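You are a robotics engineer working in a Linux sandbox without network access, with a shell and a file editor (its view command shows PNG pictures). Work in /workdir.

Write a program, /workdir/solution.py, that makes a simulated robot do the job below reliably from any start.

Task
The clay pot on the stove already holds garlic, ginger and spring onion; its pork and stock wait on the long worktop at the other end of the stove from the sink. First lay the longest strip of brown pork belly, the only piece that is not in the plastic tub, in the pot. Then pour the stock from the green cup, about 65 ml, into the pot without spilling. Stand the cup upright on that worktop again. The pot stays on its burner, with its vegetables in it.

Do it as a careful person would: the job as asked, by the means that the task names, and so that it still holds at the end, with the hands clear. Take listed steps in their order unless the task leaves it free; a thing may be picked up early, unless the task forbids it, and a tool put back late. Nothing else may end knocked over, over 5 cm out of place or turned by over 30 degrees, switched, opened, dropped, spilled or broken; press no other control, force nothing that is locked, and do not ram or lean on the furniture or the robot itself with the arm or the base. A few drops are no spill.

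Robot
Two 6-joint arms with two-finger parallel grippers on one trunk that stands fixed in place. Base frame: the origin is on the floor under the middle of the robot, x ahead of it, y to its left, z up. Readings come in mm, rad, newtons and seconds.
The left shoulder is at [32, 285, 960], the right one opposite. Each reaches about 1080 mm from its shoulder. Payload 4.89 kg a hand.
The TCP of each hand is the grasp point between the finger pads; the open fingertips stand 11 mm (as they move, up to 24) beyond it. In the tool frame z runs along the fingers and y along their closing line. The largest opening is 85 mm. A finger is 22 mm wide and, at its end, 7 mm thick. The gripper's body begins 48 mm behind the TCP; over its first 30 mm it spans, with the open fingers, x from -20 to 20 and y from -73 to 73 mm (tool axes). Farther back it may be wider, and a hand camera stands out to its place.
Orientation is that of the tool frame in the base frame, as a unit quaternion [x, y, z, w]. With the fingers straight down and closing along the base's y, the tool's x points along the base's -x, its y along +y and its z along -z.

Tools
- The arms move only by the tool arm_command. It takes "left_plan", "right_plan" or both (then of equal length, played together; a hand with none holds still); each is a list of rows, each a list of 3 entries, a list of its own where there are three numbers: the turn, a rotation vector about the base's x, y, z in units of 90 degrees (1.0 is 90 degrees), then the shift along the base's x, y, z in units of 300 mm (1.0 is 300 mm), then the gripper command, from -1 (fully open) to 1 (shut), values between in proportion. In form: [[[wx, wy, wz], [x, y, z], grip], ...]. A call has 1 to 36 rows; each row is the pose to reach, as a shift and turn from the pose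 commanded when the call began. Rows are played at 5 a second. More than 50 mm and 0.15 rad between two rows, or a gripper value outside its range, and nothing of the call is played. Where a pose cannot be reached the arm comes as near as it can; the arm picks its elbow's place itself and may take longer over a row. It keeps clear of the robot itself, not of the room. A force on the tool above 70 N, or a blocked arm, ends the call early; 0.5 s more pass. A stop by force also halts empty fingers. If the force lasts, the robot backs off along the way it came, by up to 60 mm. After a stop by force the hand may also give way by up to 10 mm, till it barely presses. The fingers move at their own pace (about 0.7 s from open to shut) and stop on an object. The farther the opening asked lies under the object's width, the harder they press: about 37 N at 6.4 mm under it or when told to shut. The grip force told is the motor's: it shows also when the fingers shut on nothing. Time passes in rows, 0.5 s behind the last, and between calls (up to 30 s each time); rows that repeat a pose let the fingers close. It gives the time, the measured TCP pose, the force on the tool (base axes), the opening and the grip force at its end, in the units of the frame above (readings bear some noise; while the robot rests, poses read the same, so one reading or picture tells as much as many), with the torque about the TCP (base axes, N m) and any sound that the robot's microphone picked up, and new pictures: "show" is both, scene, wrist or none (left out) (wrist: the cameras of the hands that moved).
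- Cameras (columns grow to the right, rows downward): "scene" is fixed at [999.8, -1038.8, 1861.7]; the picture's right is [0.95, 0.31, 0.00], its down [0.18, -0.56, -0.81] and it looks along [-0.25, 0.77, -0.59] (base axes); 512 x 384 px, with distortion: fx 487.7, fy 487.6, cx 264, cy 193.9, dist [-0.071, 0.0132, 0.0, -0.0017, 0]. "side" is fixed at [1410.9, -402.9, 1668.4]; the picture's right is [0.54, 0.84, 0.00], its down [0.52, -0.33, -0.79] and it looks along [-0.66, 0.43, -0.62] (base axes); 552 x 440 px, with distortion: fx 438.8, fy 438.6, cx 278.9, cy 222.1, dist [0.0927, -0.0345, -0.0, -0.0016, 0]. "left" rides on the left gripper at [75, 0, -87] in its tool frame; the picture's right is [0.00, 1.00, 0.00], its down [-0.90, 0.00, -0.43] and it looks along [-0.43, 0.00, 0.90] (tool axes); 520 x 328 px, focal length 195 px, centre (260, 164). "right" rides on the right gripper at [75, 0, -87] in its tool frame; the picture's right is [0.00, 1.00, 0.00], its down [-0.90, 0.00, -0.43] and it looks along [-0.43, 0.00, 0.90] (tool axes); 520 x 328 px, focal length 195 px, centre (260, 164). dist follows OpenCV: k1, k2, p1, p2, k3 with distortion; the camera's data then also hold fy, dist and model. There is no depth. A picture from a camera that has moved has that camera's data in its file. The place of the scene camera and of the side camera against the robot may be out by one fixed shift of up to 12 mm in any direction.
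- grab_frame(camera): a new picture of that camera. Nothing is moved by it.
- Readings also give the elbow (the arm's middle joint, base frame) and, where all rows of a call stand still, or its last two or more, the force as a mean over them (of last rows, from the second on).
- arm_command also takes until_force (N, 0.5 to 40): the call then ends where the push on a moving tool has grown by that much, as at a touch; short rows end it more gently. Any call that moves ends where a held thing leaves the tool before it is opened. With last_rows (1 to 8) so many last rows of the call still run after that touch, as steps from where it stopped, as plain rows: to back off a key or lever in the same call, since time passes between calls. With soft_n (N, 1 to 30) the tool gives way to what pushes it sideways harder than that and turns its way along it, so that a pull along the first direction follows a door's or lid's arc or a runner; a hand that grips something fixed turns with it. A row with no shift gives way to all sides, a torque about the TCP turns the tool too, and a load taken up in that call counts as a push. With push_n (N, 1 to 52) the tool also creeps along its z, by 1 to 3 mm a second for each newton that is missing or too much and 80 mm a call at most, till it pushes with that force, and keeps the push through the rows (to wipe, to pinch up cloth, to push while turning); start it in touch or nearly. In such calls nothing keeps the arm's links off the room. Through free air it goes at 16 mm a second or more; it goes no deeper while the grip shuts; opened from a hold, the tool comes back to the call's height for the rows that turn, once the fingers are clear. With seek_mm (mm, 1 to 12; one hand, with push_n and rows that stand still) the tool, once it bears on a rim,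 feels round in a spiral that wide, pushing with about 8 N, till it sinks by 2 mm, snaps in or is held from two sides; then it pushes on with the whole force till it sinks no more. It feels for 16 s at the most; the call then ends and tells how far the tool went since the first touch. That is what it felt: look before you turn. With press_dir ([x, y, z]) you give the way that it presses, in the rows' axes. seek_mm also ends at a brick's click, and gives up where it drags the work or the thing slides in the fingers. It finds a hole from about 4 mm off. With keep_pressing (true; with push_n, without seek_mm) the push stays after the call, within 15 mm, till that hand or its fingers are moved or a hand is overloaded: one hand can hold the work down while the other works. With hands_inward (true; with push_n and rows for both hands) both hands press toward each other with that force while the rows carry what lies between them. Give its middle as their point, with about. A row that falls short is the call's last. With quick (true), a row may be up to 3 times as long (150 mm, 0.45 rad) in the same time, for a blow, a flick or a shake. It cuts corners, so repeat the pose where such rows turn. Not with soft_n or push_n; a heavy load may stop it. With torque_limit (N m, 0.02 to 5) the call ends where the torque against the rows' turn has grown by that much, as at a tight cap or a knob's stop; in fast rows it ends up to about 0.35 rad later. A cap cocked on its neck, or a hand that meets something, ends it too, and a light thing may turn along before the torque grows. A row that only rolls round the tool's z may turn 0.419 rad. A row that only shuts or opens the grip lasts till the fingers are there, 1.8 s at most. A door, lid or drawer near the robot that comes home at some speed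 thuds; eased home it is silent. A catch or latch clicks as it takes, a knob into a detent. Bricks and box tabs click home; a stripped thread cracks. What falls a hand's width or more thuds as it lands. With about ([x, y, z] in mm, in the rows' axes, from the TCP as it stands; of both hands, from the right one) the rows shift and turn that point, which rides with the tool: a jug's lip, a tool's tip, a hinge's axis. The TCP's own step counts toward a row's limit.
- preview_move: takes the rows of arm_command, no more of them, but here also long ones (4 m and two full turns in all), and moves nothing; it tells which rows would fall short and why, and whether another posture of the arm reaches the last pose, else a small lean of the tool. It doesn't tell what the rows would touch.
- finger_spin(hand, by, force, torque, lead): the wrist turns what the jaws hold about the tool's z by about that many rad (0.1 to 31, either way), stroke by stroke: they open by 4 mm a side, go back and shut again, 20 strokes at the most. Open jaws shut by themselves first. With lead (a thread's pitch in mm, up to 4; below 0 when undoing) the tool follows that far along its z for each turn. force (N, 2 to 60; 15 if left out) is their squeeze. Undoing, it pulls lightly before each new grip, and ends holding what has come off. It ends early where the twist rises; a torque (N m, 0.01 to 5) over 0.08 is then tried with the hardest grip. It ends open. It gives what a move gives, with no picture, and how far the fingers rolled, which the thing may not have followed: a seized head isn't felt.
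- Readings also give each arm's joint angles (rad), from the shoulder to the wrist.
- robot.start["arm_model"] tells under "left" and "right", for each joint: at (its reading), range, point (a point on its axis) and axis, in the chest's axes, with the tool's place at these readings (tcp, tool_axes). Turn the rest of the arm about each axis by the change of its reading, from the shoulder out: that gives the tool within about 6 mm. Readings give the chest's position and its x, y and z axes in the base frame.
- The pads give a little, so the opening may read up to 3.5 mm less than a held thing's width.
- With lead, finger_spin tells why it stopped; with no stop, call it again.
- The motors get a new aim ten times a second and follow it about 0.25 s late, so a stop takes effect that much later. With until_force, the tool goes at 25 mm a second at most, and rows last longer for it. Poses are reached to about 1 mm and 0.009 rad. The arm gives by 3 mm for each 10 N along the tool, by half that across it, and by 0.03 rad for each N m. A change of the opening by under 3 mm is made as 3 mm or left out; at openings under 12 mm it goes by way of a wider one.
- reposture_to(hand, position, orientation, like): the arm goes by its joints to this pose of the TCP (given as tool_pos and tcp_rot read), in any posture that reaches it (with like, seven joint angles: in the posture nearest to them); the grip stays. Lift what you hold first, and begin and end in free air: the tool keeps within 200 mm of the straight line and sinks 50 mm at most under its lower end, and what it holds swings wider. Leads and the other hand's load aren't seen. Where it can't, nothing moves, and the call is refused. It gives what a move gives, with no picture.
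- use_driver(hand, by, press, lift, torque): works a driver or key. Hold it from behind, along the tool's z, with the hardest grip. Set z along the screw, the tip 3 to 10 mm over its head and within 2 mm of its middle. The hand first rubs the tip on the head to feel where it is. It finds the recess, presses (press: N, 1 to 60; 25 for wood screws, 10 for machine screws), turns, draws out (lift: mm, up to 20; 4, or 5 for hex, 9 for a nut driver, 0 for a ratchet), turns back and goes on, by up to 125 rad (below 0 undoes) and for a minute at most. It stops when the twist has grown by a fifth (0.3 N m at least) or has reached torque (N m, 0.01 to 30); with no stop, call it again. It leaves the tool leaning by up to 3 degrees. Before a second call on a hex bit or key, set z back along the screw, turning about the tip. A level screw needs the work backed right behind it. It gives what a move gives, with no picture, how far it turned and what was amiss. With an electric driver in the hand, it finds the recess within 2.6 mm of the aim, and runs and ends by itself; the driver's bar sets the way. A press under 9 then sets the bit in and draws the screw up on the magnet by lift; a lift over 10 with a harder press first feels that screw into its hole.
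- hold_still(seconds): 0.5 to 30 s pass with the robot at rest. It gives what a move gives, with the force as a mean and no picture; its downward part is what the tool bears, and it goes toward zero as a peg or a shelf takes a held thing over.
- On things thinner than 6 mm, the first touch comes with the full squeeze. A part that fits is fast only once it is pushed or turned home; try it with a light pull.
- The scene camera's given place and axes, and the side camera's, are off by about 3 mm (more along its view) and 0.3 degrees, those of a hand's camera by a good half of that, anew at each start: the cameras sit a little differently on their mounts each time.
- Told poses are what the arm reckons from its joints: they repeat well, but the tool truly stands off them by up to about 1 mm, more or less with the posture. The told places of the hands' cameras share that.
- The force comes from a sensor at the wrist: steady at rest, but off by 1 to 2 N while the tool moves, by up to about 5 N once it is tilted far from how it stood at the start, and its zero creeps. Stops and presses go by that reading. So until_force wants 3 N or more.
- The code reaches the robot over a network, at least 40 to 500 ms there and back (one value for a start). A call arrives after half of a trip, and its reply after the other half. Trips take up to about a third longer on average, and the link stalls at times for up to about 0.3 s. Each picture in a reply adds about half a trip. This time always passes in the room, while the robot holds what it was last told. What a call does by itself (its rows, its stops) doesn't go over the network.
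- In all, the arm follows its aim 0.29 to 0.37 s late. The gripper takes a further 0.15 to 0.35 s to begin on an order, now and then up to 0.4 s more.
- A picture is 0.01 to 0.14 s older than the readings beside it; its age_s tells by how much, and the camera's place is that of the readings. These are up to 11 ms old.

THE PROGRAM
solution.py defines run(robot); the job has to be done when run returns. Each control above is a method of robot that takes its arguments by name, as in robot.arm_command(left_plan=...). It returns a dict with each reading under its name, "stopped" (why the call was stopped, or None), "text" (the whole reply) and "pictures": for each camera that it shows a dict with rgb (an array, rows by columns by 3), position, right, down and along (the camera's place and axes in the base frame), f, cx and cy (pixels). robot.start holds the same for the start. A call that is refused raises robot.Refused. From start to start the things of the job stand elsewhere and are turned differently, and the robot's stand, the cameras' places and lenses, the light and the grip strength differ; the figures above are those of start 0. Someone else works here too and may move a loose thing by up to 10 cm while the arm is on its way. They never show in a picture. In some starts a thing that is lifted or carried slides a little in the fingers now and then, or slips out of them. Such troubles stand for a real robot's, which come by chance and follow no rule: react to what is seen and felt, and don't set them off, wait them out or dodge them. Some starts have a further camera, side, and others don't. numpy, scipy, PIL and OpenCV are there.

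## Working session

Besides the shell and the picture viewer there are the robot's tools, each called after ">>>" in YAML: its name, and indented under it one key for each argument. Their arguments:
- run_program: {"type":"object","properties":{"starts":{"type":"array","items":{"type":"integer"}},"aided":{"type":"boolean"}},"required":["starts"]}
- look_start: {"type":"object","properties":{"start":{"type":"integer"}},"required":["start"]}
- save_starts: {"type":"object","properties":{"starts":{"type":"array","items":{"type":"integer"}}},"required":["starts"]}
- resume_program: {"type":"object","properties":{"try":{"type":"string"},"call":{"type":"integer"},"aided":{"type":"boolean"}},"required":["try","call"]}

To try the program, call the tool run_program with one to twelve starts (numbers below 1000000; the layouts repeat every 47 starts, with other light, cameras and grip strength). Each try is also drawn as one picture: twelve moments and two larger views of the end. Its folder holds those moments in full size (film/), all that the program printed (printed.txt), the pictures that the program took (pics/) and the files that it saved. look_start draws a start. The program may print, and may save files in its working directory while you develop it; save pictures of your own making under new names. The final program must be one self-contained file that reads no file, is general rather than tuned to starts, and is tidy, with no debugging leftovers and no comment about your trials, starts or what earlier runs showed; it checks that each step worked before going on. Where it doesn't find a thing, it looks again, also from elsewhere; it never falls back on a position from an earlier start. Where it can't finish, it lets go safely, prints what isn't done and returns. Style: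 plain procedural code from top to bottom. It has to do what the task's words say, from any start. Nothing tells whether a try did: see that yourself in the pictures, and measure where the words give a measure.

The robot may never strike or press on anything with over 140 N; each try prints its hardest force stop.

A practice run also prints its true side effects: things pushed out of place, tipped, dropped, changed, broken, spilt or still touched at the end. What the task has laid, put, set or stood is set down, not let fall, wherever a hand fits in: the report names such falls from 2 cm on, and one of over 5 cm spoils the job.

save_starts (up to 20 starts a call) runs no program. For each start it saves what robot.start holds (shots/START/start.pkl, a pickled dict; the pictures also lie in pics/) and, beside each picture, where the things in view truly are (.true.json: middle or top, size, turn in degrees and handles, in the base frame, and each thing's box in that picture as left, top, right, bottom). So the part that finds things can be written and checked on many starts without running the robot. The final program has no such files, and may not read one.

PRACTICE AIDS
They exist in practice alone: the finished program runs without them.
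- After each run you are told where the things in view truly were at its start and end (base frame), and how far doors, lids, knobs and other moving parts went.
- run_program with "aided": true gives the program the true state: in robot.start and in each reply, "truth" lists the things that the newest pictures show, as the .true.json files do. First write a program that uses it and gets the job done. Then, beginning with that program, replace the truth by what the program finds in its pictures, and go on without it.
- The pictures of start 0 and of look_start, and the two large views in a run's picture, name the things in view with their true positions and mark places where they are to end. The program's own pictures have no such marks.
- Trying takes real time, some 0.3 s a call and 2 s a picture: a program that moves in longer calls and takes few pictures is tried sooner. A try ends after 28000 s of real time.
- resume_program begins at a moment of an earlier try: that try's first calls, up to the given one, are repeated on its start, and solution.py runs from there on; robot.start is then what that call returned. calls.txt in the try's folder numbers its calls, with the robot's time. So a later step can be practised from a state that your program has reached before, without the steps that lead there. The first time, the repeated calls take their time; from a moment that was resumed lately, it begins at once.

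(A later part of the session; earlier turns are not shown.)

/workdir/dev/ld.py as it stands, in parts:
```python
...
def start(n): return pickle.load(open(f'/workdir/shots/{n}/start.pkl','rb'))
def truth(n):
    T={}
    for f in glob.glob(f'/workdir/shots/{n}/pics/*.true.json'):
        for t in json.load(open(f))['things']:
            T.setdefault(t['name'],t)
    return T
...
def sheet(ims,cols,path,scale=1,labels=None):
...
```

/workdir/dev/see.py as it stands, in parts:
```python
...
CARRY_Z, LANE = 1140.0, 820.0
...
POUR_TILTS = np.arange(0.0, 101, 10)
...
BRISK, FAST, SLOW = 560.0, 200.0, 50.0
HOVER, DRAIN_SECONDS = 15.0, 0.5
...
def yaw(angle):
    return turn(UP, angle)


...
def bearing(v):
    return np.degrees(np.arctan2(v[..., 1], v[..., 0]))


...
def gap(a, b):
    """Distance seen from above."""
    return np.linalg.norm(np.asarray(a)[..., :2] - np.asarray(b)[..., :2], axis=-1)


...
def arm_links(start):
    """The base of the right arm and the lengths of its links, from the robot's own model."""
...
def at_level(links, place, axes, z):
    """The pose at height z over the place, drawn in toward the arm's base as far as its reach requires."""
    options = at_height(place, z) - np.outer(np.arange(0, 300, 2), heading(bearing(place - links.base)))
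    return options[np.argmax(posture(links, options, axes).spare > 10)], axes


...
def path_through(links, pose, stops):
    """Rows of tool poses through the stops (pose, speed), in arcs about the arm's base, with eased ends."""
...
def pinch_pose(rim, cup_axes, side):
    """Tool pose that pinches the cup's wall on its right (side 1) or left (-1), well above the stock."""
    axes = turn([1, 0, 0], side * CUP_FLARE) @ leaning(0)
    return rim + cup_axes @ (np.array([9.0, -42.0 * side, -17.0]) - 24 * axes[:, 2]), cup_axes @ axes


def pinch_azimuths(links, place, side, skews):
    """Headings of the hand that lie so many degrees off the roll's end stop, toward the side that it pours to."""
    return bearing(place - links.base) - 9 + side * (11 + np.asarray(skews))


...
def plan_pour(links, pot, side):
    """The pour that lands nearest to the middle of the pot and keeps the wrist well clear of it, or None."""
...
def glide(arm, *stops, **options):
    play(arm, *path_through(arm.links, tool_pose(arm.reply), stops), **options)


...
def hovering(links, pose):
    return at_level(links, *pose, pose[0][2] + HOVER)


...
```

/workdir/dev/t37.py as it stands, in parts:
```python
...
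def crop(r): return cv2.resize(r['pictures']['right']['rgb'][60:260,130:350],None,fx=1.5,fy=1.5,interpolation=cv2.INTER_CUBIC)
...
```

View /tmp/a.png

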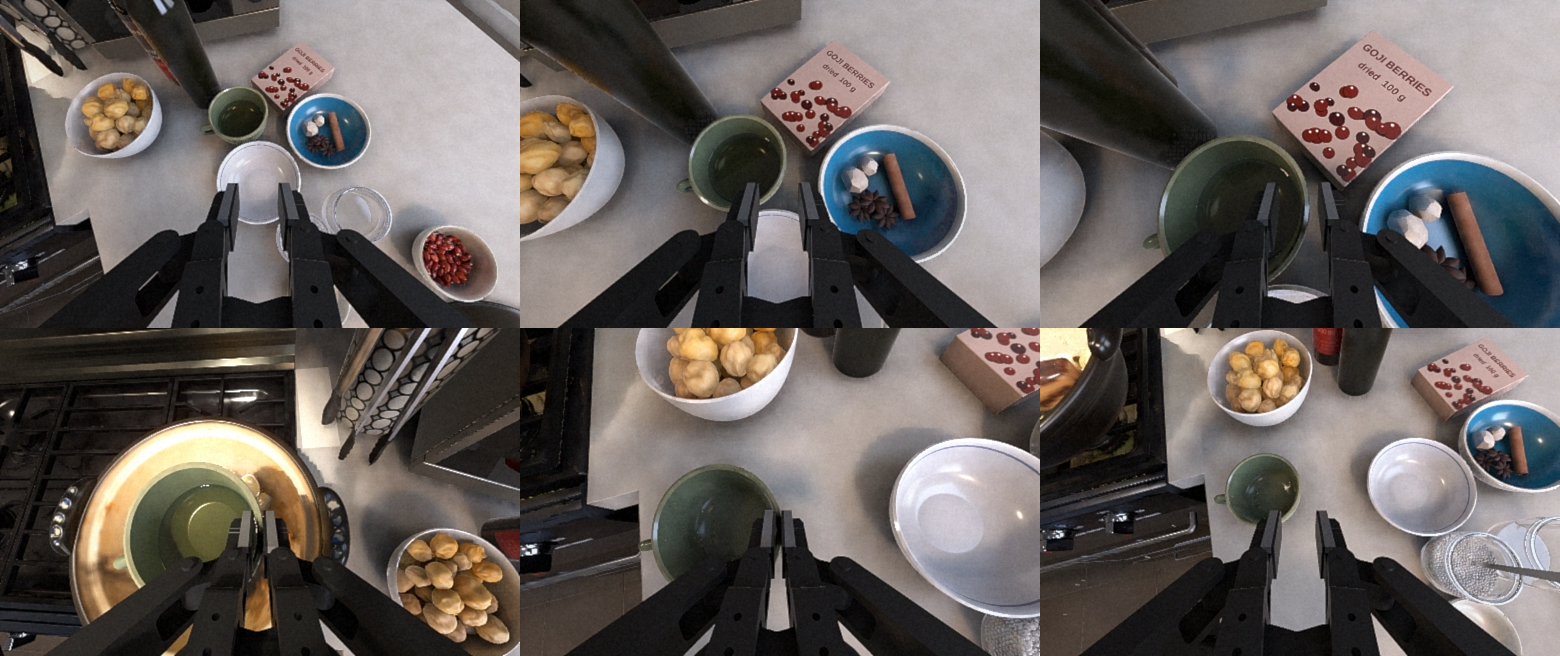

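View /tmp/b.png

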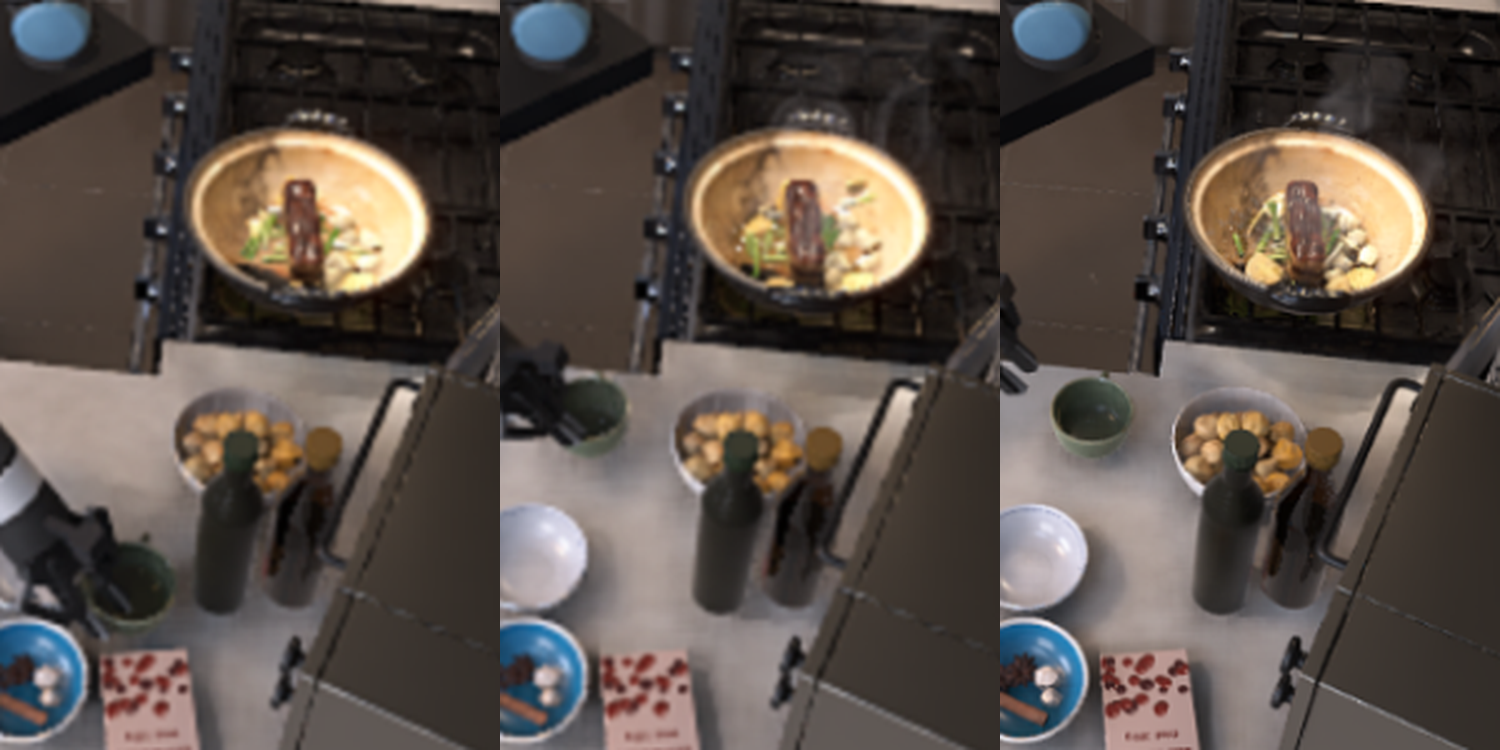

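```bash
cd /workdir/dev; cat ends.py; python ends.py 032; cat t37.py; cat probe_left.py; cat mk.sh; cat p_log.py
```

```text
"""ends.py RUN: last film frame of each start -> /tmp/a.png"""
import sys,glob
from PIL import Image,ImageDraw
ds=sorted(d for a in sys.argv[1:] for d in glob.glob(f'/workdir/runs/{a}*'))
S=Image.new('RGB',(4*500,(len(ds)+3)//4*400))
for i,d in enumerate(ds):
    im=Image.open(sorted(glob.glob(d+'/film/*'))[-1]).convert('RGB').crop((70,0,570,400)); ImageDraw.Draw(im).text((4,4),d.split('start')[1],fill='yellow')
    S.paste(im,((i%4)*500,(i//4)*400))
S.save('/tmp/a.png')
from pics import *
ims=[];lab=[]
def crop(r): return cv2.resize(r['pictures']['right']['rgb'][60:260,130:350],None,fx=1.5,fy=1.5,interpolation=cv2.INTER_CUBIC)
for tag in sys.argv[1:]:
    L=log(tag)
    idx=[i for i,x in enumerate(L) if 'right' in x[2].get('pictures',{})]
    held=[]
    for i in idx:
        j=i
        while 'right_grip_width' not in L[j][2]: j-=1
        if 3<L[j][2]['right_grip_width']<11: held.append(i)
    for i in held[-2:]:
        ims.append(crop(L[i][2])); lab.append(f'{tag} {i}')
sheet(ims,6,'/tmp/a.png',1,lab)

_tip = tip_cup
def tip_cup(arm, poses):
    def weigh(name):
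        arm.robot.hold_still(seconds=0.5); r = arm.robot.hold_still(seconds=2); arm.robot.grab_frame(camera='right')
        print(name, r['right_wrist_force'], r['right_torque'], round(r['time'], 1))
    weigh('full')
    _tip(arm, poses)
    glide(arm, *route(arm, poses[0])); weigh('after quick pour')
    glide(arm, *((p, 200) for p in poses)); arm.reply = arm.robot.hold_still(seconds=4)
    glide(arm, *((p, 200) for p in poses[::-1]))
    glide(arm, *route(arm, arm.rests[0]), (hovering(arm.links, arm.rests[0]), 130))
    glide(arm, *route(arm, poses[0])); weigh('after long pour')
    glide(arm, *route(arm, arm.rests[0]), (hovering(arm.links, arm.rests[0]), 130), show='wrist')
cd /workdir/dev; cat p_base.py p_see.py p_plan.py p_job.py > see.py; cp see.py ../solution.py
if [ "$1" != final ]; then cat p_log.py >> ../solution.py; fi; python -c "import see"


import pickle, time
_run = run
class _Logged:
    def __init__(s, r): s.r, s.log, s.start, s.Refused, s.t = r, [('start', {}, r.start, 0)], r.start, r.Refused, time.process_time()
    def __getattr__(s, n):
        def f(**k):
            cpu = time.process_time() - s.t
            x = getattr(s.r, n)(**k); s.log.append((n, k, x, cpu)); s.t = time.process_time(); return x
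        return f
def run(robot):
    L = _Logged(robot)
    try: _run(L)
    finally: pickle.dump(L.log, open('log.pkl', 'wb'))
```

View /tmp/a.png

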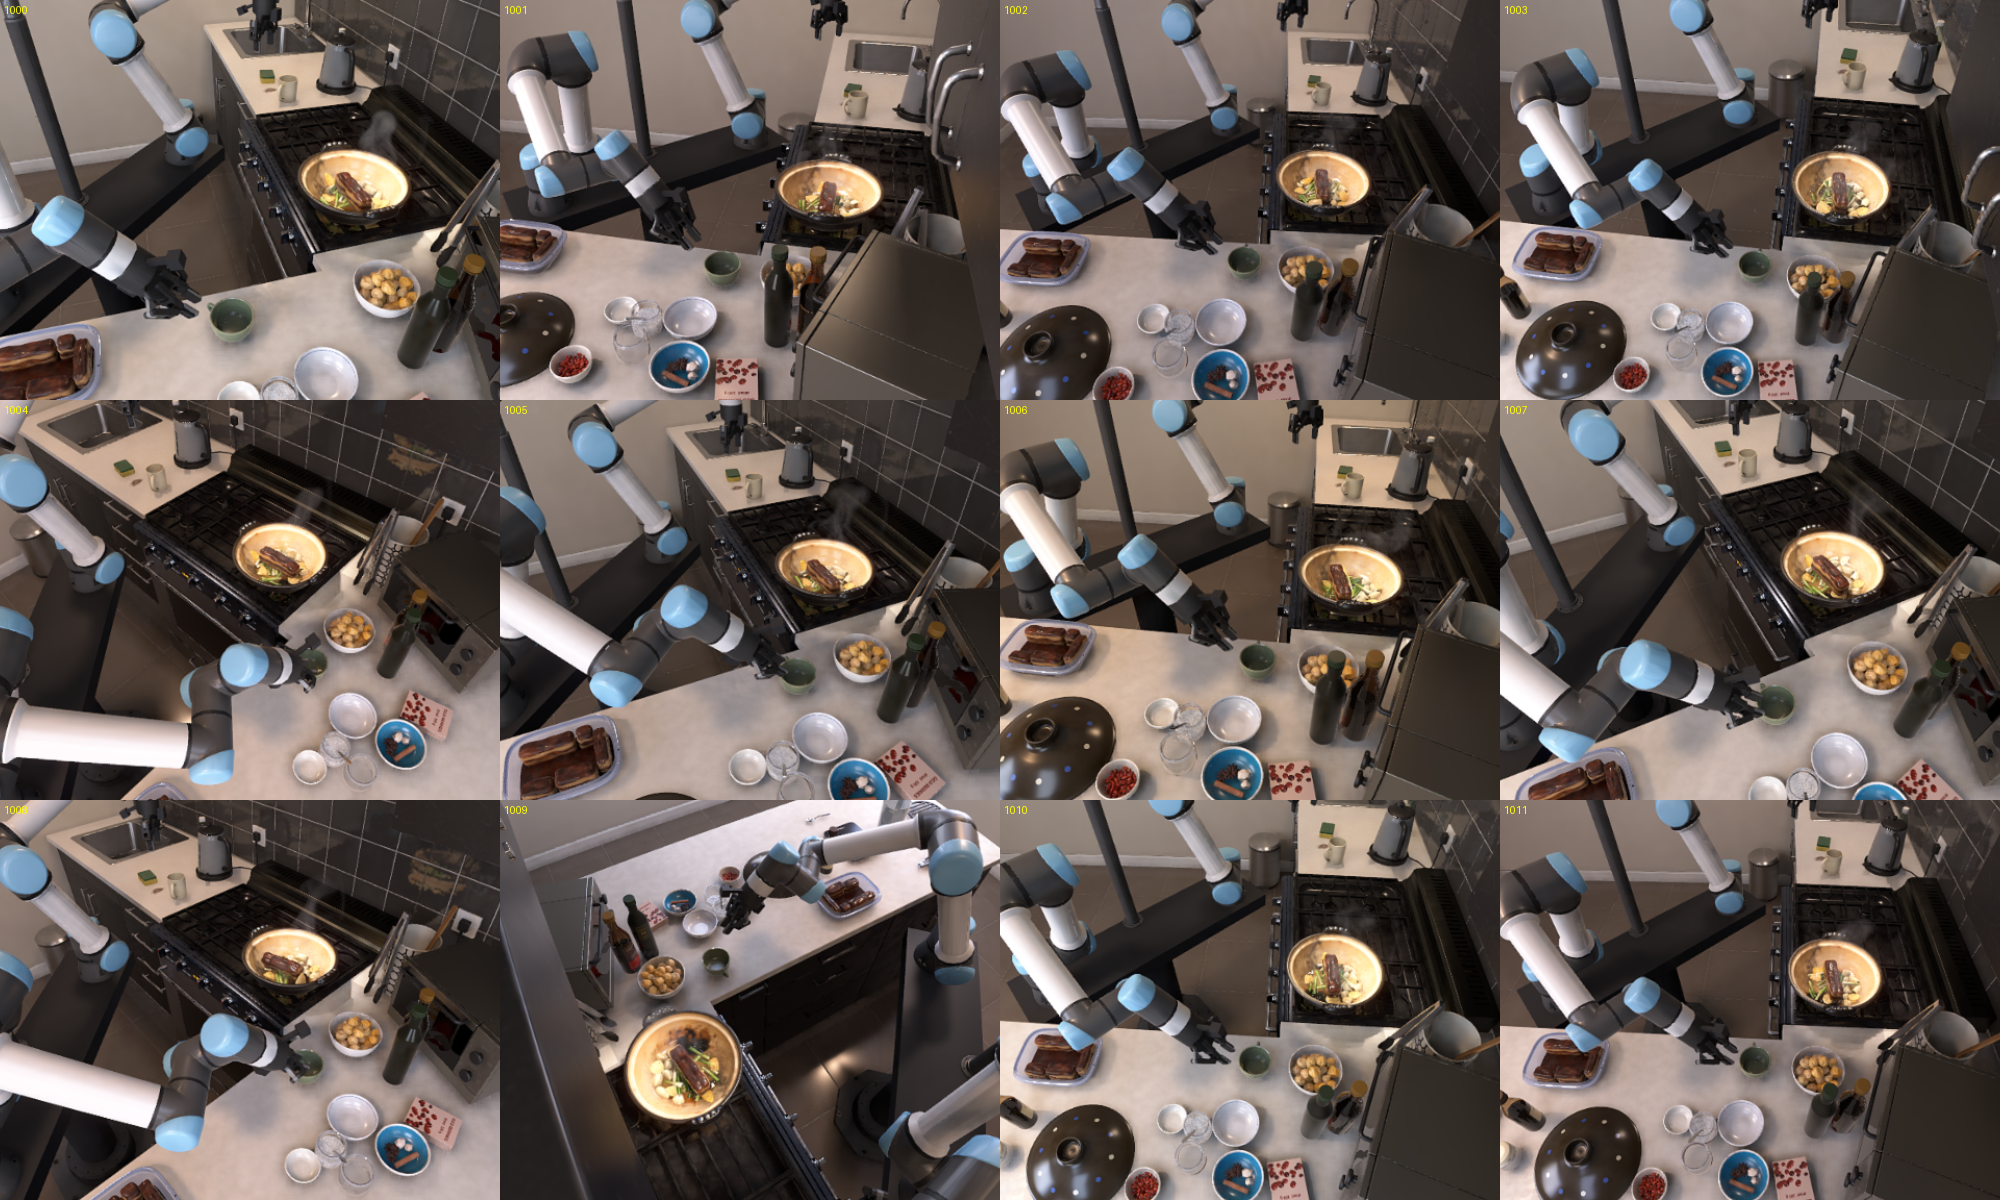

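```bash
cd /workdir/dev; cat pics.py ld.py | head -60; cat > t40.py <<'E'
import sys,glob,json,os
sys.path.insert(0,'/workdir/dev')
from see import *
from ld import truth
rows=[]
for d in sorted(glob.glob('/workdir/runs/02[5679]_*')+glob.glob('/workdir/runs/032_*')):
    n=int(d.split('start')[1])
    js=sorted(glob.glob(d+'/pics/*_right.json'))
    print(d[-13:], n%47, len(js), end=' ')
    J=json.load(open(js[-1])); 
    print(list(J.keys()) if not rows else '')
    rows.append(1)
    break
print(truth(16) if True else '')
E
python t40.py | cut -c1-1500
```

```text
import sys
from ld import *; from see import *
def log(tag): return pickle.load(open(glob.glob(f'/workdir/runs/{tag}')[0]+'/log.pkl','rb'))
def views(L):
    W=None; last=None
    for i,(n,k,r,cpu) in enumerate(L):
        if 'right_tool_pos' in r: last=r
        if 'right' in r.get('pictures',{}):
            if i==0 or abs(last['right_tool_pos'][2]-1320)<3 or last['right_tool_pos'][2]>1235: W=white_of(r['pictures']['right']['rgb'])
            yield i,{**last,'pictures':r['pictures']},W
import pickle,json,glob,os,numpy as np
def start(n): return pickle.load(open(f'/workdir/shots/{n}/start.pkl','rb'))
def truth(n):
    T={}
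    for f in glob.glob(f'/workdir/shots/{n}/pics/*.true.json'):
        for t in json.load(open(f))['things']:
            T.setdefault(t['name'],t)
    return T
import cv2
from PIL import Image
def sheet(ims,cols,path,scale=1,labels=None):
    ims=[cv2.resize(np.ascontiguousarray(i),None,fx=scale,fy=scale,interpolation=cv2.INTER_CUBIC if scale>1 else cv2.INTER_AREA) for i in ims]
    h=max(i.shape[0] for i in ims); w=max(i.shape[1] for i in ims)
    rows=(len(ims)+cols-1)//cols
    S=np.zeros((rows*h,cols*w,3),np.uint8)
    for k,i in enumerate(ims):
        if i.ndim==2: i=np.dstack([i]*3)
        i=np.ascontiguousarray(i)
        if labels is not None: cv2.putText(i,str(labels[k]),(4,16),0,0.55,(255,255,0),2)
        S[k//cols*h:k//cols*h+i.shape[0],k%cols*w:k%cols*w+i.shape[1]]=i
    Image.fromarray(S).save(path)
s/025_start12 12 17 ['position', 'right', 'down', 'along', 'f', 'cx', 'cy', 'age_s']
{'long pork belly strip': {'name': 'long pork belly strip', 'centre': [732.0, -234.0, 934.0], 'size': [150.0, 42.0, 48.0], 'yaw': -109.0, 'tilt': 1, 'foot_top_z': [908.0, 959.0], 'box': [161, 281, 231, 317]}, 'clay pot': {'name': 'clay pot', 'centre': [778.0, 283.0, 993.0], 'size': [310.0, 350.0, 109.0], 'yaw': -135.0, 'tilt': 0, 'foot_top_z': [938.0, 1047.0], 'handles': [[895.0, 170.0, 1034.0], [674.0, 408.0, 1034.0]], 'box': [317, 155, 439, 243]}, 'green cup': {'name': 'green cup', 'centre': [1008.0, -171.0, 935.0], 'size': [118.0, 94.0, 51.0], 'yaw': 127.0, 'tilt': 0, 'foot_top_z': [910.0, 961.0], 'box': [269, 343, 320, 401]}, 'worktop': {'name': 'worktop', 'top': [651.0, -665.0, 910.0], 'size': [1660.0, 740.0], 'yaw': -135.0, 'box': [-6, 241, 448, 450]}, 'pork belly cube': {'name': 'pork belly cube', 'centre': [439.0, -442.0, 935.0], 'size': [37.0, 37.0, 45.0], 'yaw': -130.0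, 'tilt': 6, 'foot_top_z': [911.0, 960.0], 'box': [48, 252, 69, 274]}, 'oven dial': {'name': 'oven dial', 'centre': [474.0, 322.0, 866.0], 'handles': [[466.0, 313.0, 866.0]], 'moves': 'turns', 'axis': [-0.71, -0.71, 0.0], 'pivot': [484.0, 331.0, 866.0], 'now': 0.0, 'shut_open': [0.0, 270.0], 'box': [303, 180, 314, 195]}, 'narrow pork belly strip': {'name': 'narrow pork belly strip', 'centre': [493.0, -451.0, 935.0], 'size': [97.0, 27.0, 45.0], 'yaw': -43.0, 'tilt': 3, 'foot_top_z': [910.0, 960.0], 'box': [44, 259, 79, 299]}, 'rear left burner knob': {'name': 'rear left burner knob', 'centre': [378.0, 4
```

```bash
cd /workdir/dev; cat > t40.py <<'E'
import sys,glob,json,os
sys.path.insert(0,'/workdir/dev')
from see import *
from ld import truth,sheet
from PIL import Image
ims=[];lab=[]
for d in sorted(glob.glob('/workdir/runs/02[5679]_*')+glob.glob('/workdir/runs/032_*')):
    n=int(d.split('start')[1]); T=truth(n%47)
    pot=np.array(T['clay pot']['centre']); 
    js=sorted(glob.glob(d+'/pics/*_right.json'))
    for j in js[::-1]:
        J=json.load(open(j))
        R=np.array([J['right'],J['down'],J['along']]).T
        Rt=np.array([[0,1,0],[-.9,0,-.43],[-.43,0,.9]]).T
        axes=R@np.linalg.inv(Rt); tcp=np.array(J['position'])-axes@[75,0,-87]
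        if gap(tcp,pot)<150 and abs(tcp[2]-1140)<8:
            ims.append(np.array(Image.open(j[:-4]+'png'))[70:300,50:330,:3]); lab.append(d[-13:].replace('start','').split('/')[-1]); break
sheet(ims,8,'/tmp/a.png',0.85,lab)
print(len(ims))
E
python t40.py
```

```text
49
```

View /tmp/a.png

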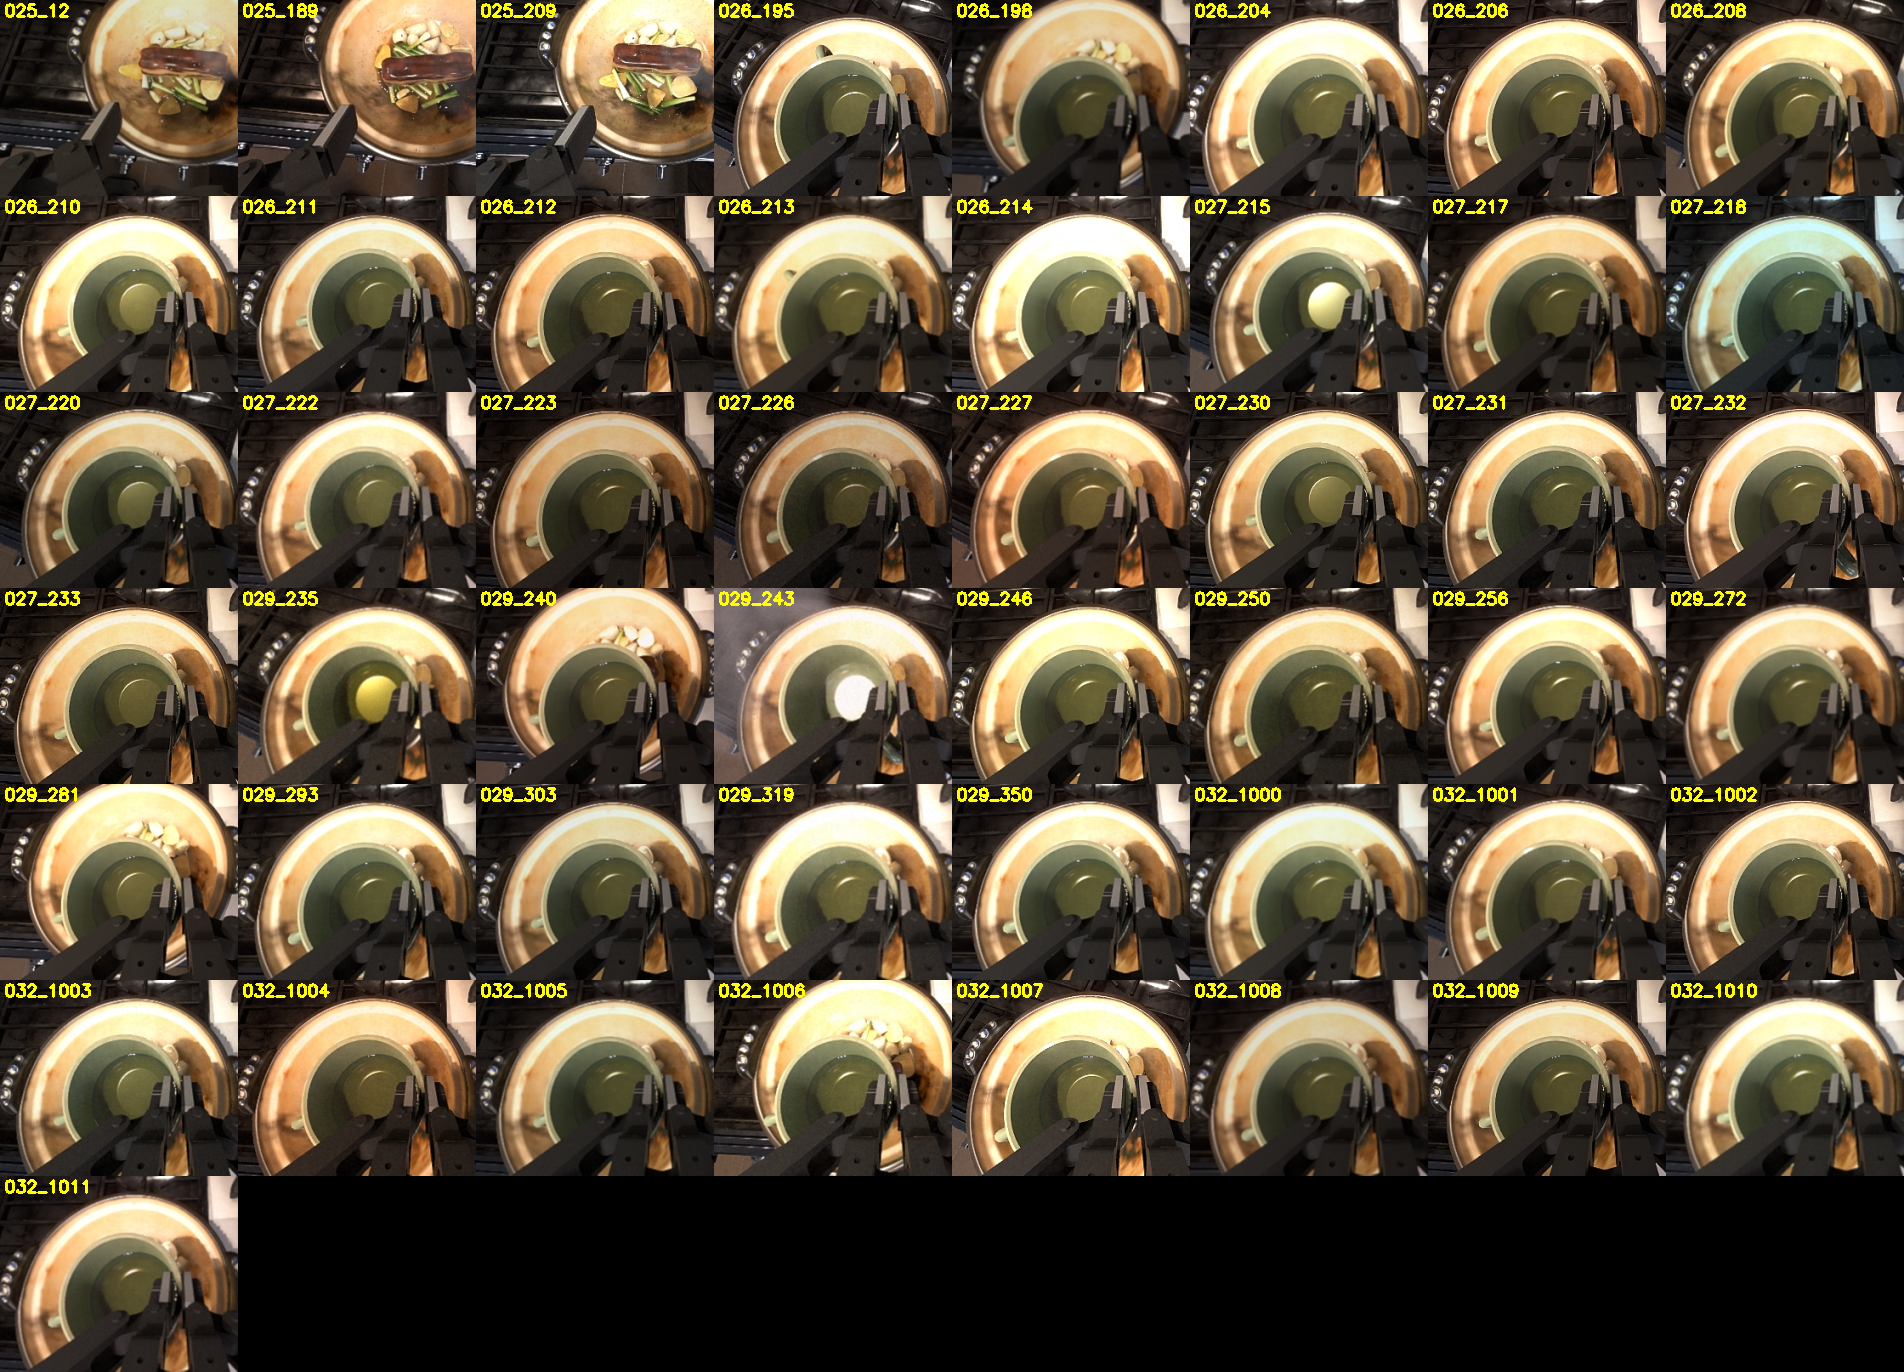

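```bash
cd /workdir; cp solution.py dev/final_032.py; mkdir -p dev/bak4; cp dev/p_*.py dev/bak4/; cat > solution.py <<'E'
def run(robot):
    print({k: v for k, v in robot.start.items() if k not in ('pictures', 'arm_model', 'text')}, list(robot.start))
    r = robot.hold_still(seconds=1.5)
    print(r['text'])
E
```

```text
(no output)
```

>>> resume_program:
  try: "032_start1003"
  call: 47

```text
start 1003: the program ran to its end; ended at 101 s after 1 calls; force stops 0; side effects: green cup is still touched; picture: runs/033_start1003/film.png
truly, at the start (base frame, mm): long pork belly strip middle [732.0, -233.0, 934.0], turned -109.0 degrees; clay pot middle [778.0, 283.0, 993.0], turned -135.0 degrees; green cup middle [1008.0, -171.0, 935.0], turned 127.0 degrees; worktop top [651.0, -665.0, 910.0], turned -135.0 degrees; oven dial middle [474.0, 322.0, 866.0], turned to 0.0 degrees (shut 0.0, open 270.0)
truly, at the end (base frame, mm): long pork belly strip middle [771.0, 287.0, 981.0], turned -38.0 degrees; clay pot middle [778.0, 283.0, 993.0], turned -135.0 degrees; green cup middle [792.0, 251.0, 1106.0], turned 157.0 degrees; worktop top [651.0, -665.0, 910.0], turned -135.0 degrees; ginger slice middle [834.0, 239.0, 953.0], turned -137.0 degrees; garlic clove middle [863.0, 264.0, 960.0], turned -169.0 degrees; garlic clove middle [841.0, 279.0, 958.0], turned 73.0 degrees; spring onion piece middle [782.0, 260.0, 953.0], turned 59.0 degrees; ginger slice middle [867.0, 296.0, 962.0], turned -151.0 degrees; spring onion piece middle [816.0, 291.0, 953.0], turned 105.0 degrees; garlic clove middle [829.0, 304.0, 958.0], turned 152.0 degrees; spring onion piece middle [732.0, 235.0, 954.0], turned -66.0 degrees; spring onion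 piece middle [769.0, 290.0, 952.0], turned 76.0 degrees; spring onion piece middle [784.0, 307.0, 959.0], turned 135.0 degrees; spring onion piece middle [731.0, 249.0, 955.0], turned -57.0 degrees; garlic clove middle [852.0, 326.0, 965.0], turned 82.0 degrees
truly, parts that move: oven dial turns from 0 (shut) to 270 (open) degrees: 0 at the start, 0 to 0 on the way, 0 at the end; front left burner knob turns from 0 (shut) to 270 (open) degrees: 0 at the start, 0 to 0 on the way, 0 at the end
{'stopped': None, 'time': 98.5, 'left_tool_pos': [339.8, 560.3, 1302.5], 'left_tcp_rot': [-0.002, 1.0, -0.001, -0.001], 'left_wrist_force': [0.0, 0.6, -0.4], 'left_torque': [-0.07, 0.01, 0.02], 'left_grip_width': 85.3, 'left_gripper_force': 0.1, 'left_joint angles': [-0.908, -0.382, 0.0, 1.445, 1.059, 1.571, -0.904], 'left_elbow': [-32.0, 291.1, 1353.9], 'right_tool_pos': [826.4, 209.7, 1139.3], 'right_tcp_rot': [0.864, 0.358, 0.306, -0.175], 'right_wrist_force': [3.7, -2.7, -2.3], 'right_torque': [0.16, 0.33, 0.48], 'right_grip_width': 6.7, 'right_gripper_force': 20.1, 'right_joint angles': [0.485, 1.028, 0.0, 0.34, 2.042, 1.293, 2.937], 'right_elbow': [379.1, -244.2, 1180.1], "right joints allow a turn about the tool's z of": [0.0, -5.934], 'chest position': [-0.2, -0.1, 960.1], 'chest axes': [[1.0, 0.0001, 0.0], [-0.0001, 1.0, 0.0], [0.0, 0.0, 1.0]]} ['stopped', 'text', 'time', 'left_tool_pos', 'left_tcp_rot', 'left_wrist_force', 'left_torque', 'left_grip_width', 'left_gripper_force', 'left_joint angles', 'left_elbow', 'right_tool_pos', 'right_tcp_rot', 'right_wrist_force', 'right_torque', 'right_grip_width', 'right_gripper_force', 'right_joint angles', 'right_elbow', "right joints allow a turn about the tool's z of", 'chest position', 'chest axes', 'pictures', 'arm_model']
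time: 100.6
left_tool_pos: [339.9, 560.3, 1302.4]
left_tcp_rot: [-0.002, 1.0, -0.001, -0.001]
left_wrist_force: [0.0, 0.4, -0.3]
left_mean force: [0.01, 0.18, -0.34]
left_torque: [-0.06, 0.01, 0.0]
left_grip_width: 85.3
left_gripper_force: 0.1
left_joint angles: [-0.908, -0.382, 0.0, 1.445, 1.059, 1.571, -0.904]
left_elbow: [-32.0, 291.1, 1353.9]
right_tool_pos: [826.4, 209.5, 1139.7]
right_tcp_rot: [0.864, 0.358, 0.306, -0.175]
right_wrist_force: [4.1, -3.0, -2.5]
right_mean force: [3.78, -2.98, -2.57]
right_torque: [0.2, 0.35, 0.51]
right_grip_width: 6.7
right_gripper_force: 20.0
right_joint angles: [0.483, 1.028, 0.0, 0.34, 2.042, 1.293, 2.937]
right_elbow: [379.1, -244.2, 1180.1]
chest position: [-0.1, -0.1, 960.1]
chest axes: [[1.0, 0.0, -0.0001], [0.0, 1.0, 0.0], [0.0001, 0.0, 1.0]]
```

>>> resume_program:
  try: "032_start1003"
  call: 49

```text
start 1003: the program ran to its end; ended at 108 s after 1 calls; force stops 0; side effects: green cup is still touched; picture: runs/034_start1003/film.png
truly, at the start (base frame, mm): long pork belly strip middle [732.0, -233.0, 934.0], turned -109.0 degrees; clay pot middle [778.0, 283.0, 993.0], turned -135.0 degrees; green cup middle [1008.0, -171.0, 935.0], turned 127.0 degrees; worktop top [651.0, -665.0, 910.0], turned -135.0 degrees; oven dial middle [474.0, 322.0, 866.0], turned to 0.0 degrees (shut 0.0, open 270.0)
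truly, at the end (base frame, mm): long pork belly strip middle [772.0, 289.0, 980.0], turned -40.0 degrees; clay pot middle [778.0, 283.0, 993.0], turned -135.0 degrees; green cup middle [809.0, -81.0, 947.0], turned 142.0 degrees; worktop top [651.0, -665.0, 910.0], turned -135.0 degrees; peeled chestnut middle [923.0, -19.0, 952.0], turned 127.0 degrees; peeled chestnut middle [954.0, -39.0, 962.0], turned 118.0 degrees; small white bowl middle [923.0, -241.0, 931.0], turned -135.0 degrees; peeled chestnut middle [948.0, -31.0, 944.0], turned -71.0 degrees; peeled chestnut middle [918.0, -1.0, 940.0], turned -118.0 degrees; peeled chestnut middle [919.0, 5.0, 963.0], turned 111.0 degrees; peeled chestnut middle [949.0, -17.0, 966.0], turned -140.0 degrees; peeled chestnut middle [954.0, -5.0, 948.0], turned 79.0 degrees; peeled chestnut middle [910.0, 29.0, 944.0], turned 51.0 degrees; peeled chestnut middle [941.0, 17.0, 973.0], turned 46.0 degrees; peeled chestnut middle [980.0, -30.0, 944.0], turned -155.0 degrees; peeled chestnut middle [941.0, 23.0, 952.0], turned 51.0 degrees
truly, parts that move: oven dial turns from 0 (shut) to 270 (open) degrees: 0 at the start, 0 to 0 on the way, 0 at the end
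{'stopped': None, 'time': 105.8, 'left_tool_pos': [339.8, 560.4, 1302.4], 'left_tcp_rot': [-0.002, 1.0, -0.001, -0.001], 'left_wrist_force': [0.2, 0.5, -0.3], 'left_torque': [-0.06, 0.04, -0.01], 'left_grip_width': 85.3, 'left_gripper_force': 0.1, 'left_joint angles': [-0.908, -0.384, 0.0, 1.445, 1.059, 1.571, -0.904], 'left_elbow': [-32.0, 290.1, 1353.9], 'right_tool_pos': [832.8, -129.2, 977.5], 'right_tcp_rot': [0.905, 0.238, 0.325, -0.136], 'right_wrist_force': [2.7, -2.6, -1.9], 'right_torque': [0.18, 0.23, 0.4], 'right_grip_width': 7.1, 'right_gripper_force': 20.1, 'right_joint angles': [0.091, 0.621, 0.0, 1.503, 2.763, 1.213, 2.838], 'right_elbow': [305.1, -390.2, 1306.1], "right joints allow a turn about the tool's z of": [0.175, -5.76], 'chest position': [-0.2, -0.1, 960.1], 'chest axes': [[1.0, 0.0, 0.0], [0.0, 1.0, 0.0], [0.0, 0.0, 1.0]]} ['stopped', 'text', 'time', 'left_tool_pos', 'left_tcp_rot', 'left_wrist_force', 'left_torque', 'left_grip_width', 'left_gripper_force', 'left_joint angles', 'left_elbow', 'right_tool_pos', 'right_tcp_rot', 'right_wrist_force', 'right_torque', 'right_grip_width', 'right_gripper_force', 'right_joint angles', 'right_elbow', "right joints allow a turn about the tool's z of", 'chest position', 'chest axes', 'pictures', 'arm_model']
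time: 107.9
left_tool_pos: [339.8, 560.4, 1302.5]
left_tcp_rot: [-0.002, 1.0, -0.001, -0.001]
left_wrist_force: [0.1, 0.2, -0.4]
left_mean force: [0.15, 0.15, -0.23]
left_torque: [-0.01, 0.02, 0.01]
left_grip_width: 85.3
left_gripper_force: 0.2
left_joint angles: [-0.908, -0.382, 0.0, 1.445, 1.059, 1.571, -0.904]
left_elbow: [-32.1, 290.9, 1354.0]
right_tool_pos: [832.9, -129.1, 977.6]
right_tcp_rot: [0.905, 0.238, 0.325, -0.136]
right_wrist_force: [2.9, -2.7, -1.6]
right_mean force: [2.86, -2.59, -1.73]
right_torque: [0.17, 0.28, 0.42]
right_grip_width: 7.1
right_gripper_force: 19.5
right_joint angles: [0.091, 0.621, 0.0, 1.503, 2.763, 1.211, 2.838]
right_elbow: [305.1, -390.2, 1306.1]
chest position: [-0.2, -0.1, 960.1]
chest axes: [[1.0, 0.0, 0.0], [0.0, 1.0, 0.0], [0.0, 0.0, 1.0]]
```

```bash
cd /workdir; cat > solution.py <<'E'
def run(robot):
    print(robot.start['text'])
E
```

```text
(no output)
```

>>> resume_program:
  try: "032_start1003"
  call: 50

```text
start 1003: the program ran to its end; ended at 109 s after 0 calls; force stops 0; side effects: none; picture: runs/035_start1003/film.png
truly, at the start (base frame, mm): long pork belly strip middle [732.0, -233.0, 934.0], turned -109.0 degrees; clay pot middle [778.0, 283.0, 993.0], turned -135.0 degrees; green cup middle [1008.0, -171.0, 935.0], turned 127.0 degrees; worktop top [651.0, -665.0, 910.0], turned -135.0 degrees; oven dial middle [474.0, 322.0, 866.0], turned to 0.0 degrees (shut 0.0, open 270.0)
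truly, at the end (base frame, mm): long pork belly strip middle [771.0, 290.0, 980.0], turned -40.0 degrees; clay pot middle [778.0, 283.0, 993.0], turned -135.0 degrees; green cup middle [813.0, -79.0, 935.0], turned 136.0 degrees; worktop top [651.0, -665.0, 910.0], turned -135.0 degrees; small white bowl middle [923.0, -241.0, 931.0], turned -135.0 degrees; sugar jar middle [865.0, -322.0, 937.0], turned -135.0 degrees; sugar spoon middle [875.0, -341.0, 951.0], turned -70.0 degrees; peeled chestnut middle [923.0, -19.0, 952.0], turned 127.0 degrees; peeled chestnut middle [954.0, -39.0, 962.0], turned 118.0 degrees; peeled chestnut middle [919.0, 5.0, 963.0], turned 111.0 degrees; peeled chestnut middle [949.0, -17.0, 966.0], turned -140.0 degrees; peeled chestnut middle [948.0, -31.0, 944.0], turned -71.0 degrees; peeled chestnut middle [918.0, -1.0, 940.0], turned -118.0 degrees; sauce dish middle [801.0, -358.0, 923.0], turned -135.0 degrees; peeled chestnut middle [941.0, 17.0, 973.0], turned 46.0 degrees; peeled chestnut middle [954.0, -5.0, 948.0], turned 79.0 degrees
truly, parts that move: oven dial turns from 0 (shut) to 270 (open) degrees: 0 at the start, 0 to 0 on the way, 0 at the end
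time: 109.1
left_tool_pos: [340.0, 560.1, 1302.4]
left_tcp_rot: [-0.001, 1.0, -0.001, -0.001]
left_wrist_force: [0.0, 0.1, -0.2]
left_torque: [0.0, 0.0, 0.0]
left_grip_width: 85.3
left_gripper_force: 0.1
left_joint angles: [-0.906, -0.382, 0.0, 1.445, 1.059, 1.571, -0.904]
left_elbow: [-32.0, 291.1, 1353.9]
right_tool_pos: [791.9, -163.2, 1061.5]
right_tcp_rot: [0.904, 0.24, 0.326, -0.135]
right_wrist_force: [3.2, -3.3, -0.7]
right_torque: [0.34, 0.3, 0.45]
right_grip_width: 23.1
right_gripper_force: 0.1
right_joint angles: [0.042, 0.421, 0.0, 1.58, 2.625, 1.183, 2.793]
right_elbow: [233.1, -406.2, 1348.1]
right joints allow a turn about the tool's z of: [0.175, -5.76]
a touch in row 3; it went on from row 8
chest position: [-0.2, -0.1, 960.1]
chest axes: [[1.0, -0.0001, 0.0], [0.0001, 1.0, 0.0], [0.0, 0.0, 1.0]]
```

```bash
cd /workdir/runs; ls 034_start1003/pics 035_start1003/pics 033_start1003/pics | head -40; python -c "
from PIL import Image
import glob
fs=['032_start1003/pics/062_right.png','032_start1003/pics/063_right.png','032_start1003/pics/065_right.png']+[sorted(glob.glob(d+'_start1003/pics/*_right.png'))[0] for d in ('033','034','035')]
print(fs)
s=Image.new('RGB',(1800,1000))
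for i,f in enumerate(fs): s.paste(Image.open(f).crop((80,80,320,280)).resize((600,500),Image.LANCZOS),((i%3)*600,(i//3)*500))
s.save('/tmp/a.png')
"
```

```text
034_start1003/pics:
065_right.json
065_right.png

035_start1003/pics:
067_right.json
067_right.pngls: cannot access '033_start1003/pics': No such file or directory
Traceback (most recent call last):
  File "<string>", line 4, in <module>
    fs=['032_start1003/pics/062_right.png','032_start1003/pics/063_right.png','032_start1003/pics/065_right.png']+[sorted(glob.glob(d+'_start1003/pics/*_right.png'))[0] for d in ('033','034','035')]
                                                                                                                   ~~~~~~~~~~~~~~~~~~~~~~~~~~~~~~~~~~~~~~~~~~~~~~~~~~^^^
IndexError: list index out of range
```

View /tmp/a.png

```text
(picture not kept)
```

```bash
cd /workdir/runs; python -c "
from PIL import Image
fs=['032_start1003/pics/063_right.png','034_start1003/pics/065_right.png','032_start1003/pics/062_right.png']
s=Image.new('RGB',(1620,450))
for i,f in enumerate(fs): s.paste(Image.open(f).crop((80,100,320,300)).resize((540,450),Image.LANCZOS),((i%3)*540,0))
s.save('/tmp/c.png')
"
```

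```text
(no output)
```

View /tmp/c.png

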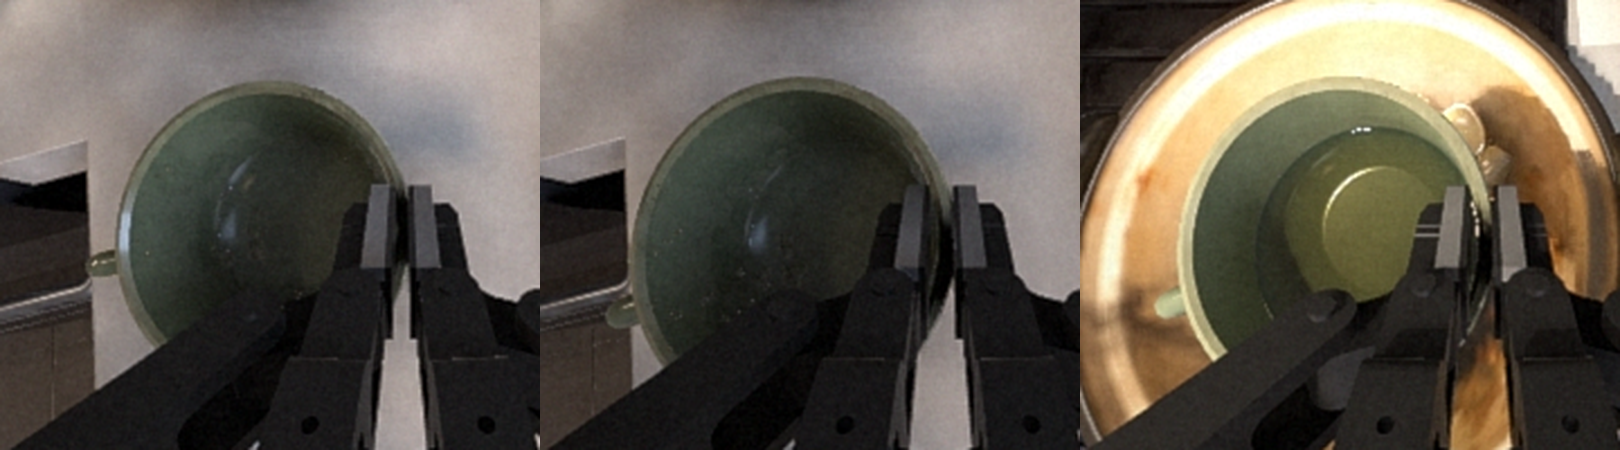

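```bash
cd /workdir/dev
cat > probe_pour.py <<'E'

def run(robot):
    start = robot.start
    arm = SimpleNamespace(robot=robot, reply=start, links=arm_links(start), opening=0.0, load=None, rests=[], pot=np.array([778.,283,1035]))
    links = arm.links
    poses = plan_pour(links, arm.pot, 1)
    rim = np.array([815., -80, 961])
    rest = pinch_pose(rim, yaw(pinch_azimuths(links, rim, 1, 6)), 1)
    lifts = np.linspace(CARRY_Z - poses[0][0][2], 0, len(poses))
    way_back = [at_level(links, place, axes, place[2] + lift) for (place, axes), lift in zip(poses, lifts)]
    if MODE == 'fast':
        stops = list(zip(poses, np.interp(POUR_TILTS, [0, 30, 70], [200, 560, 700]))) + [(poses[-1], 1 / 1.5)]
    if MODE == 'nodrain':
        stops = list(zip(poses[:-1], np.interp(POUR_TILTS, [0, 30, 70], [100, 180, 270])))
    if MODE == 'steps':
        def weigh(name):
            arm.robot.hold_still(seconds=0.5); r = arm.robot.hold_still(seconds=1.5)
            print(name, r['right_mean force'], r['right_grip_width'])
        for t, p in zip(POUR_TILTS, poses):
            glide(arm, (p, 150), show='both'); weigh(t)
        for t, p in list(zip(POUR_TILTS, poses))[::-1]:
            glide(arm, (p, 150)); weigh(t)
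        return
    stops += [(pose, BRISK) for pose in way_back[-2:5:-1] + [at_level(links, *rest, CARRY_Z)]]
    glide(arm, *stops, (hovering(links, rest), 340), quick=True, show="wrist")
    print(arm.reply['time'], arm.reply['right_grip_width'])
E
(cat see.py; echo "MODE='fast'"; cat probe_pour.py) > ../solution.py
python - <<'E'
import sys; sys.path.insert(0,'/workdir/dev')
from see import *
from ld import start
links=arm_links(start(16)); pot=np.array([778.,283,1035])
poses=plan_pour(links,pot,1)
rim=np.array([815.,-80,961]); rest=pinch_pose(rim,yaw(pinch_azimuths(links,rim,1,6)),1)
lifts = np.linspace(CARRY_Z - poses[0][0][2], 0, len(poses))
way_back = [at_level(links, place, axes, place[2] + lift) for (place, axes), lift in zip(poses, lifts)]
stops = list(zip(poses, np.interp(POUR_TILTS, [0, 30, 70], [100, 180, 270]))) + [(poses[-1], 1 / DRAIN_SECONDS)]
stops += [(pose, BRISK) for pose in way_back[-2:5:-1] + [at_level(links, *rest, CARRY_Z)]]
P,A=path_through(links,at_level(links,*poses[0],CARRY_Z),stops+[(hovering(links,rest),340)])
off,pa=pinch_pose(np.zeros(3),np.eye(3),1)
for i,(p,a) in enumerate(zip(P,A)):
    C=a@pa.T; rimc=p-C@off; lip=rimc+C[:,1]*46.5
    print(i, round(np.degrees(np.arccos(C[2,2]))), (lip-pot).round(), round(bearing(C[:,2])))
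E
```

```text
<stdin>:15: RuntimeWarning: invalid value encountered in arccos
Traceback (most recent call last):
  File "<stdin>", line 15, in <module>
ValueError: cannot convert float NaN to integer
```

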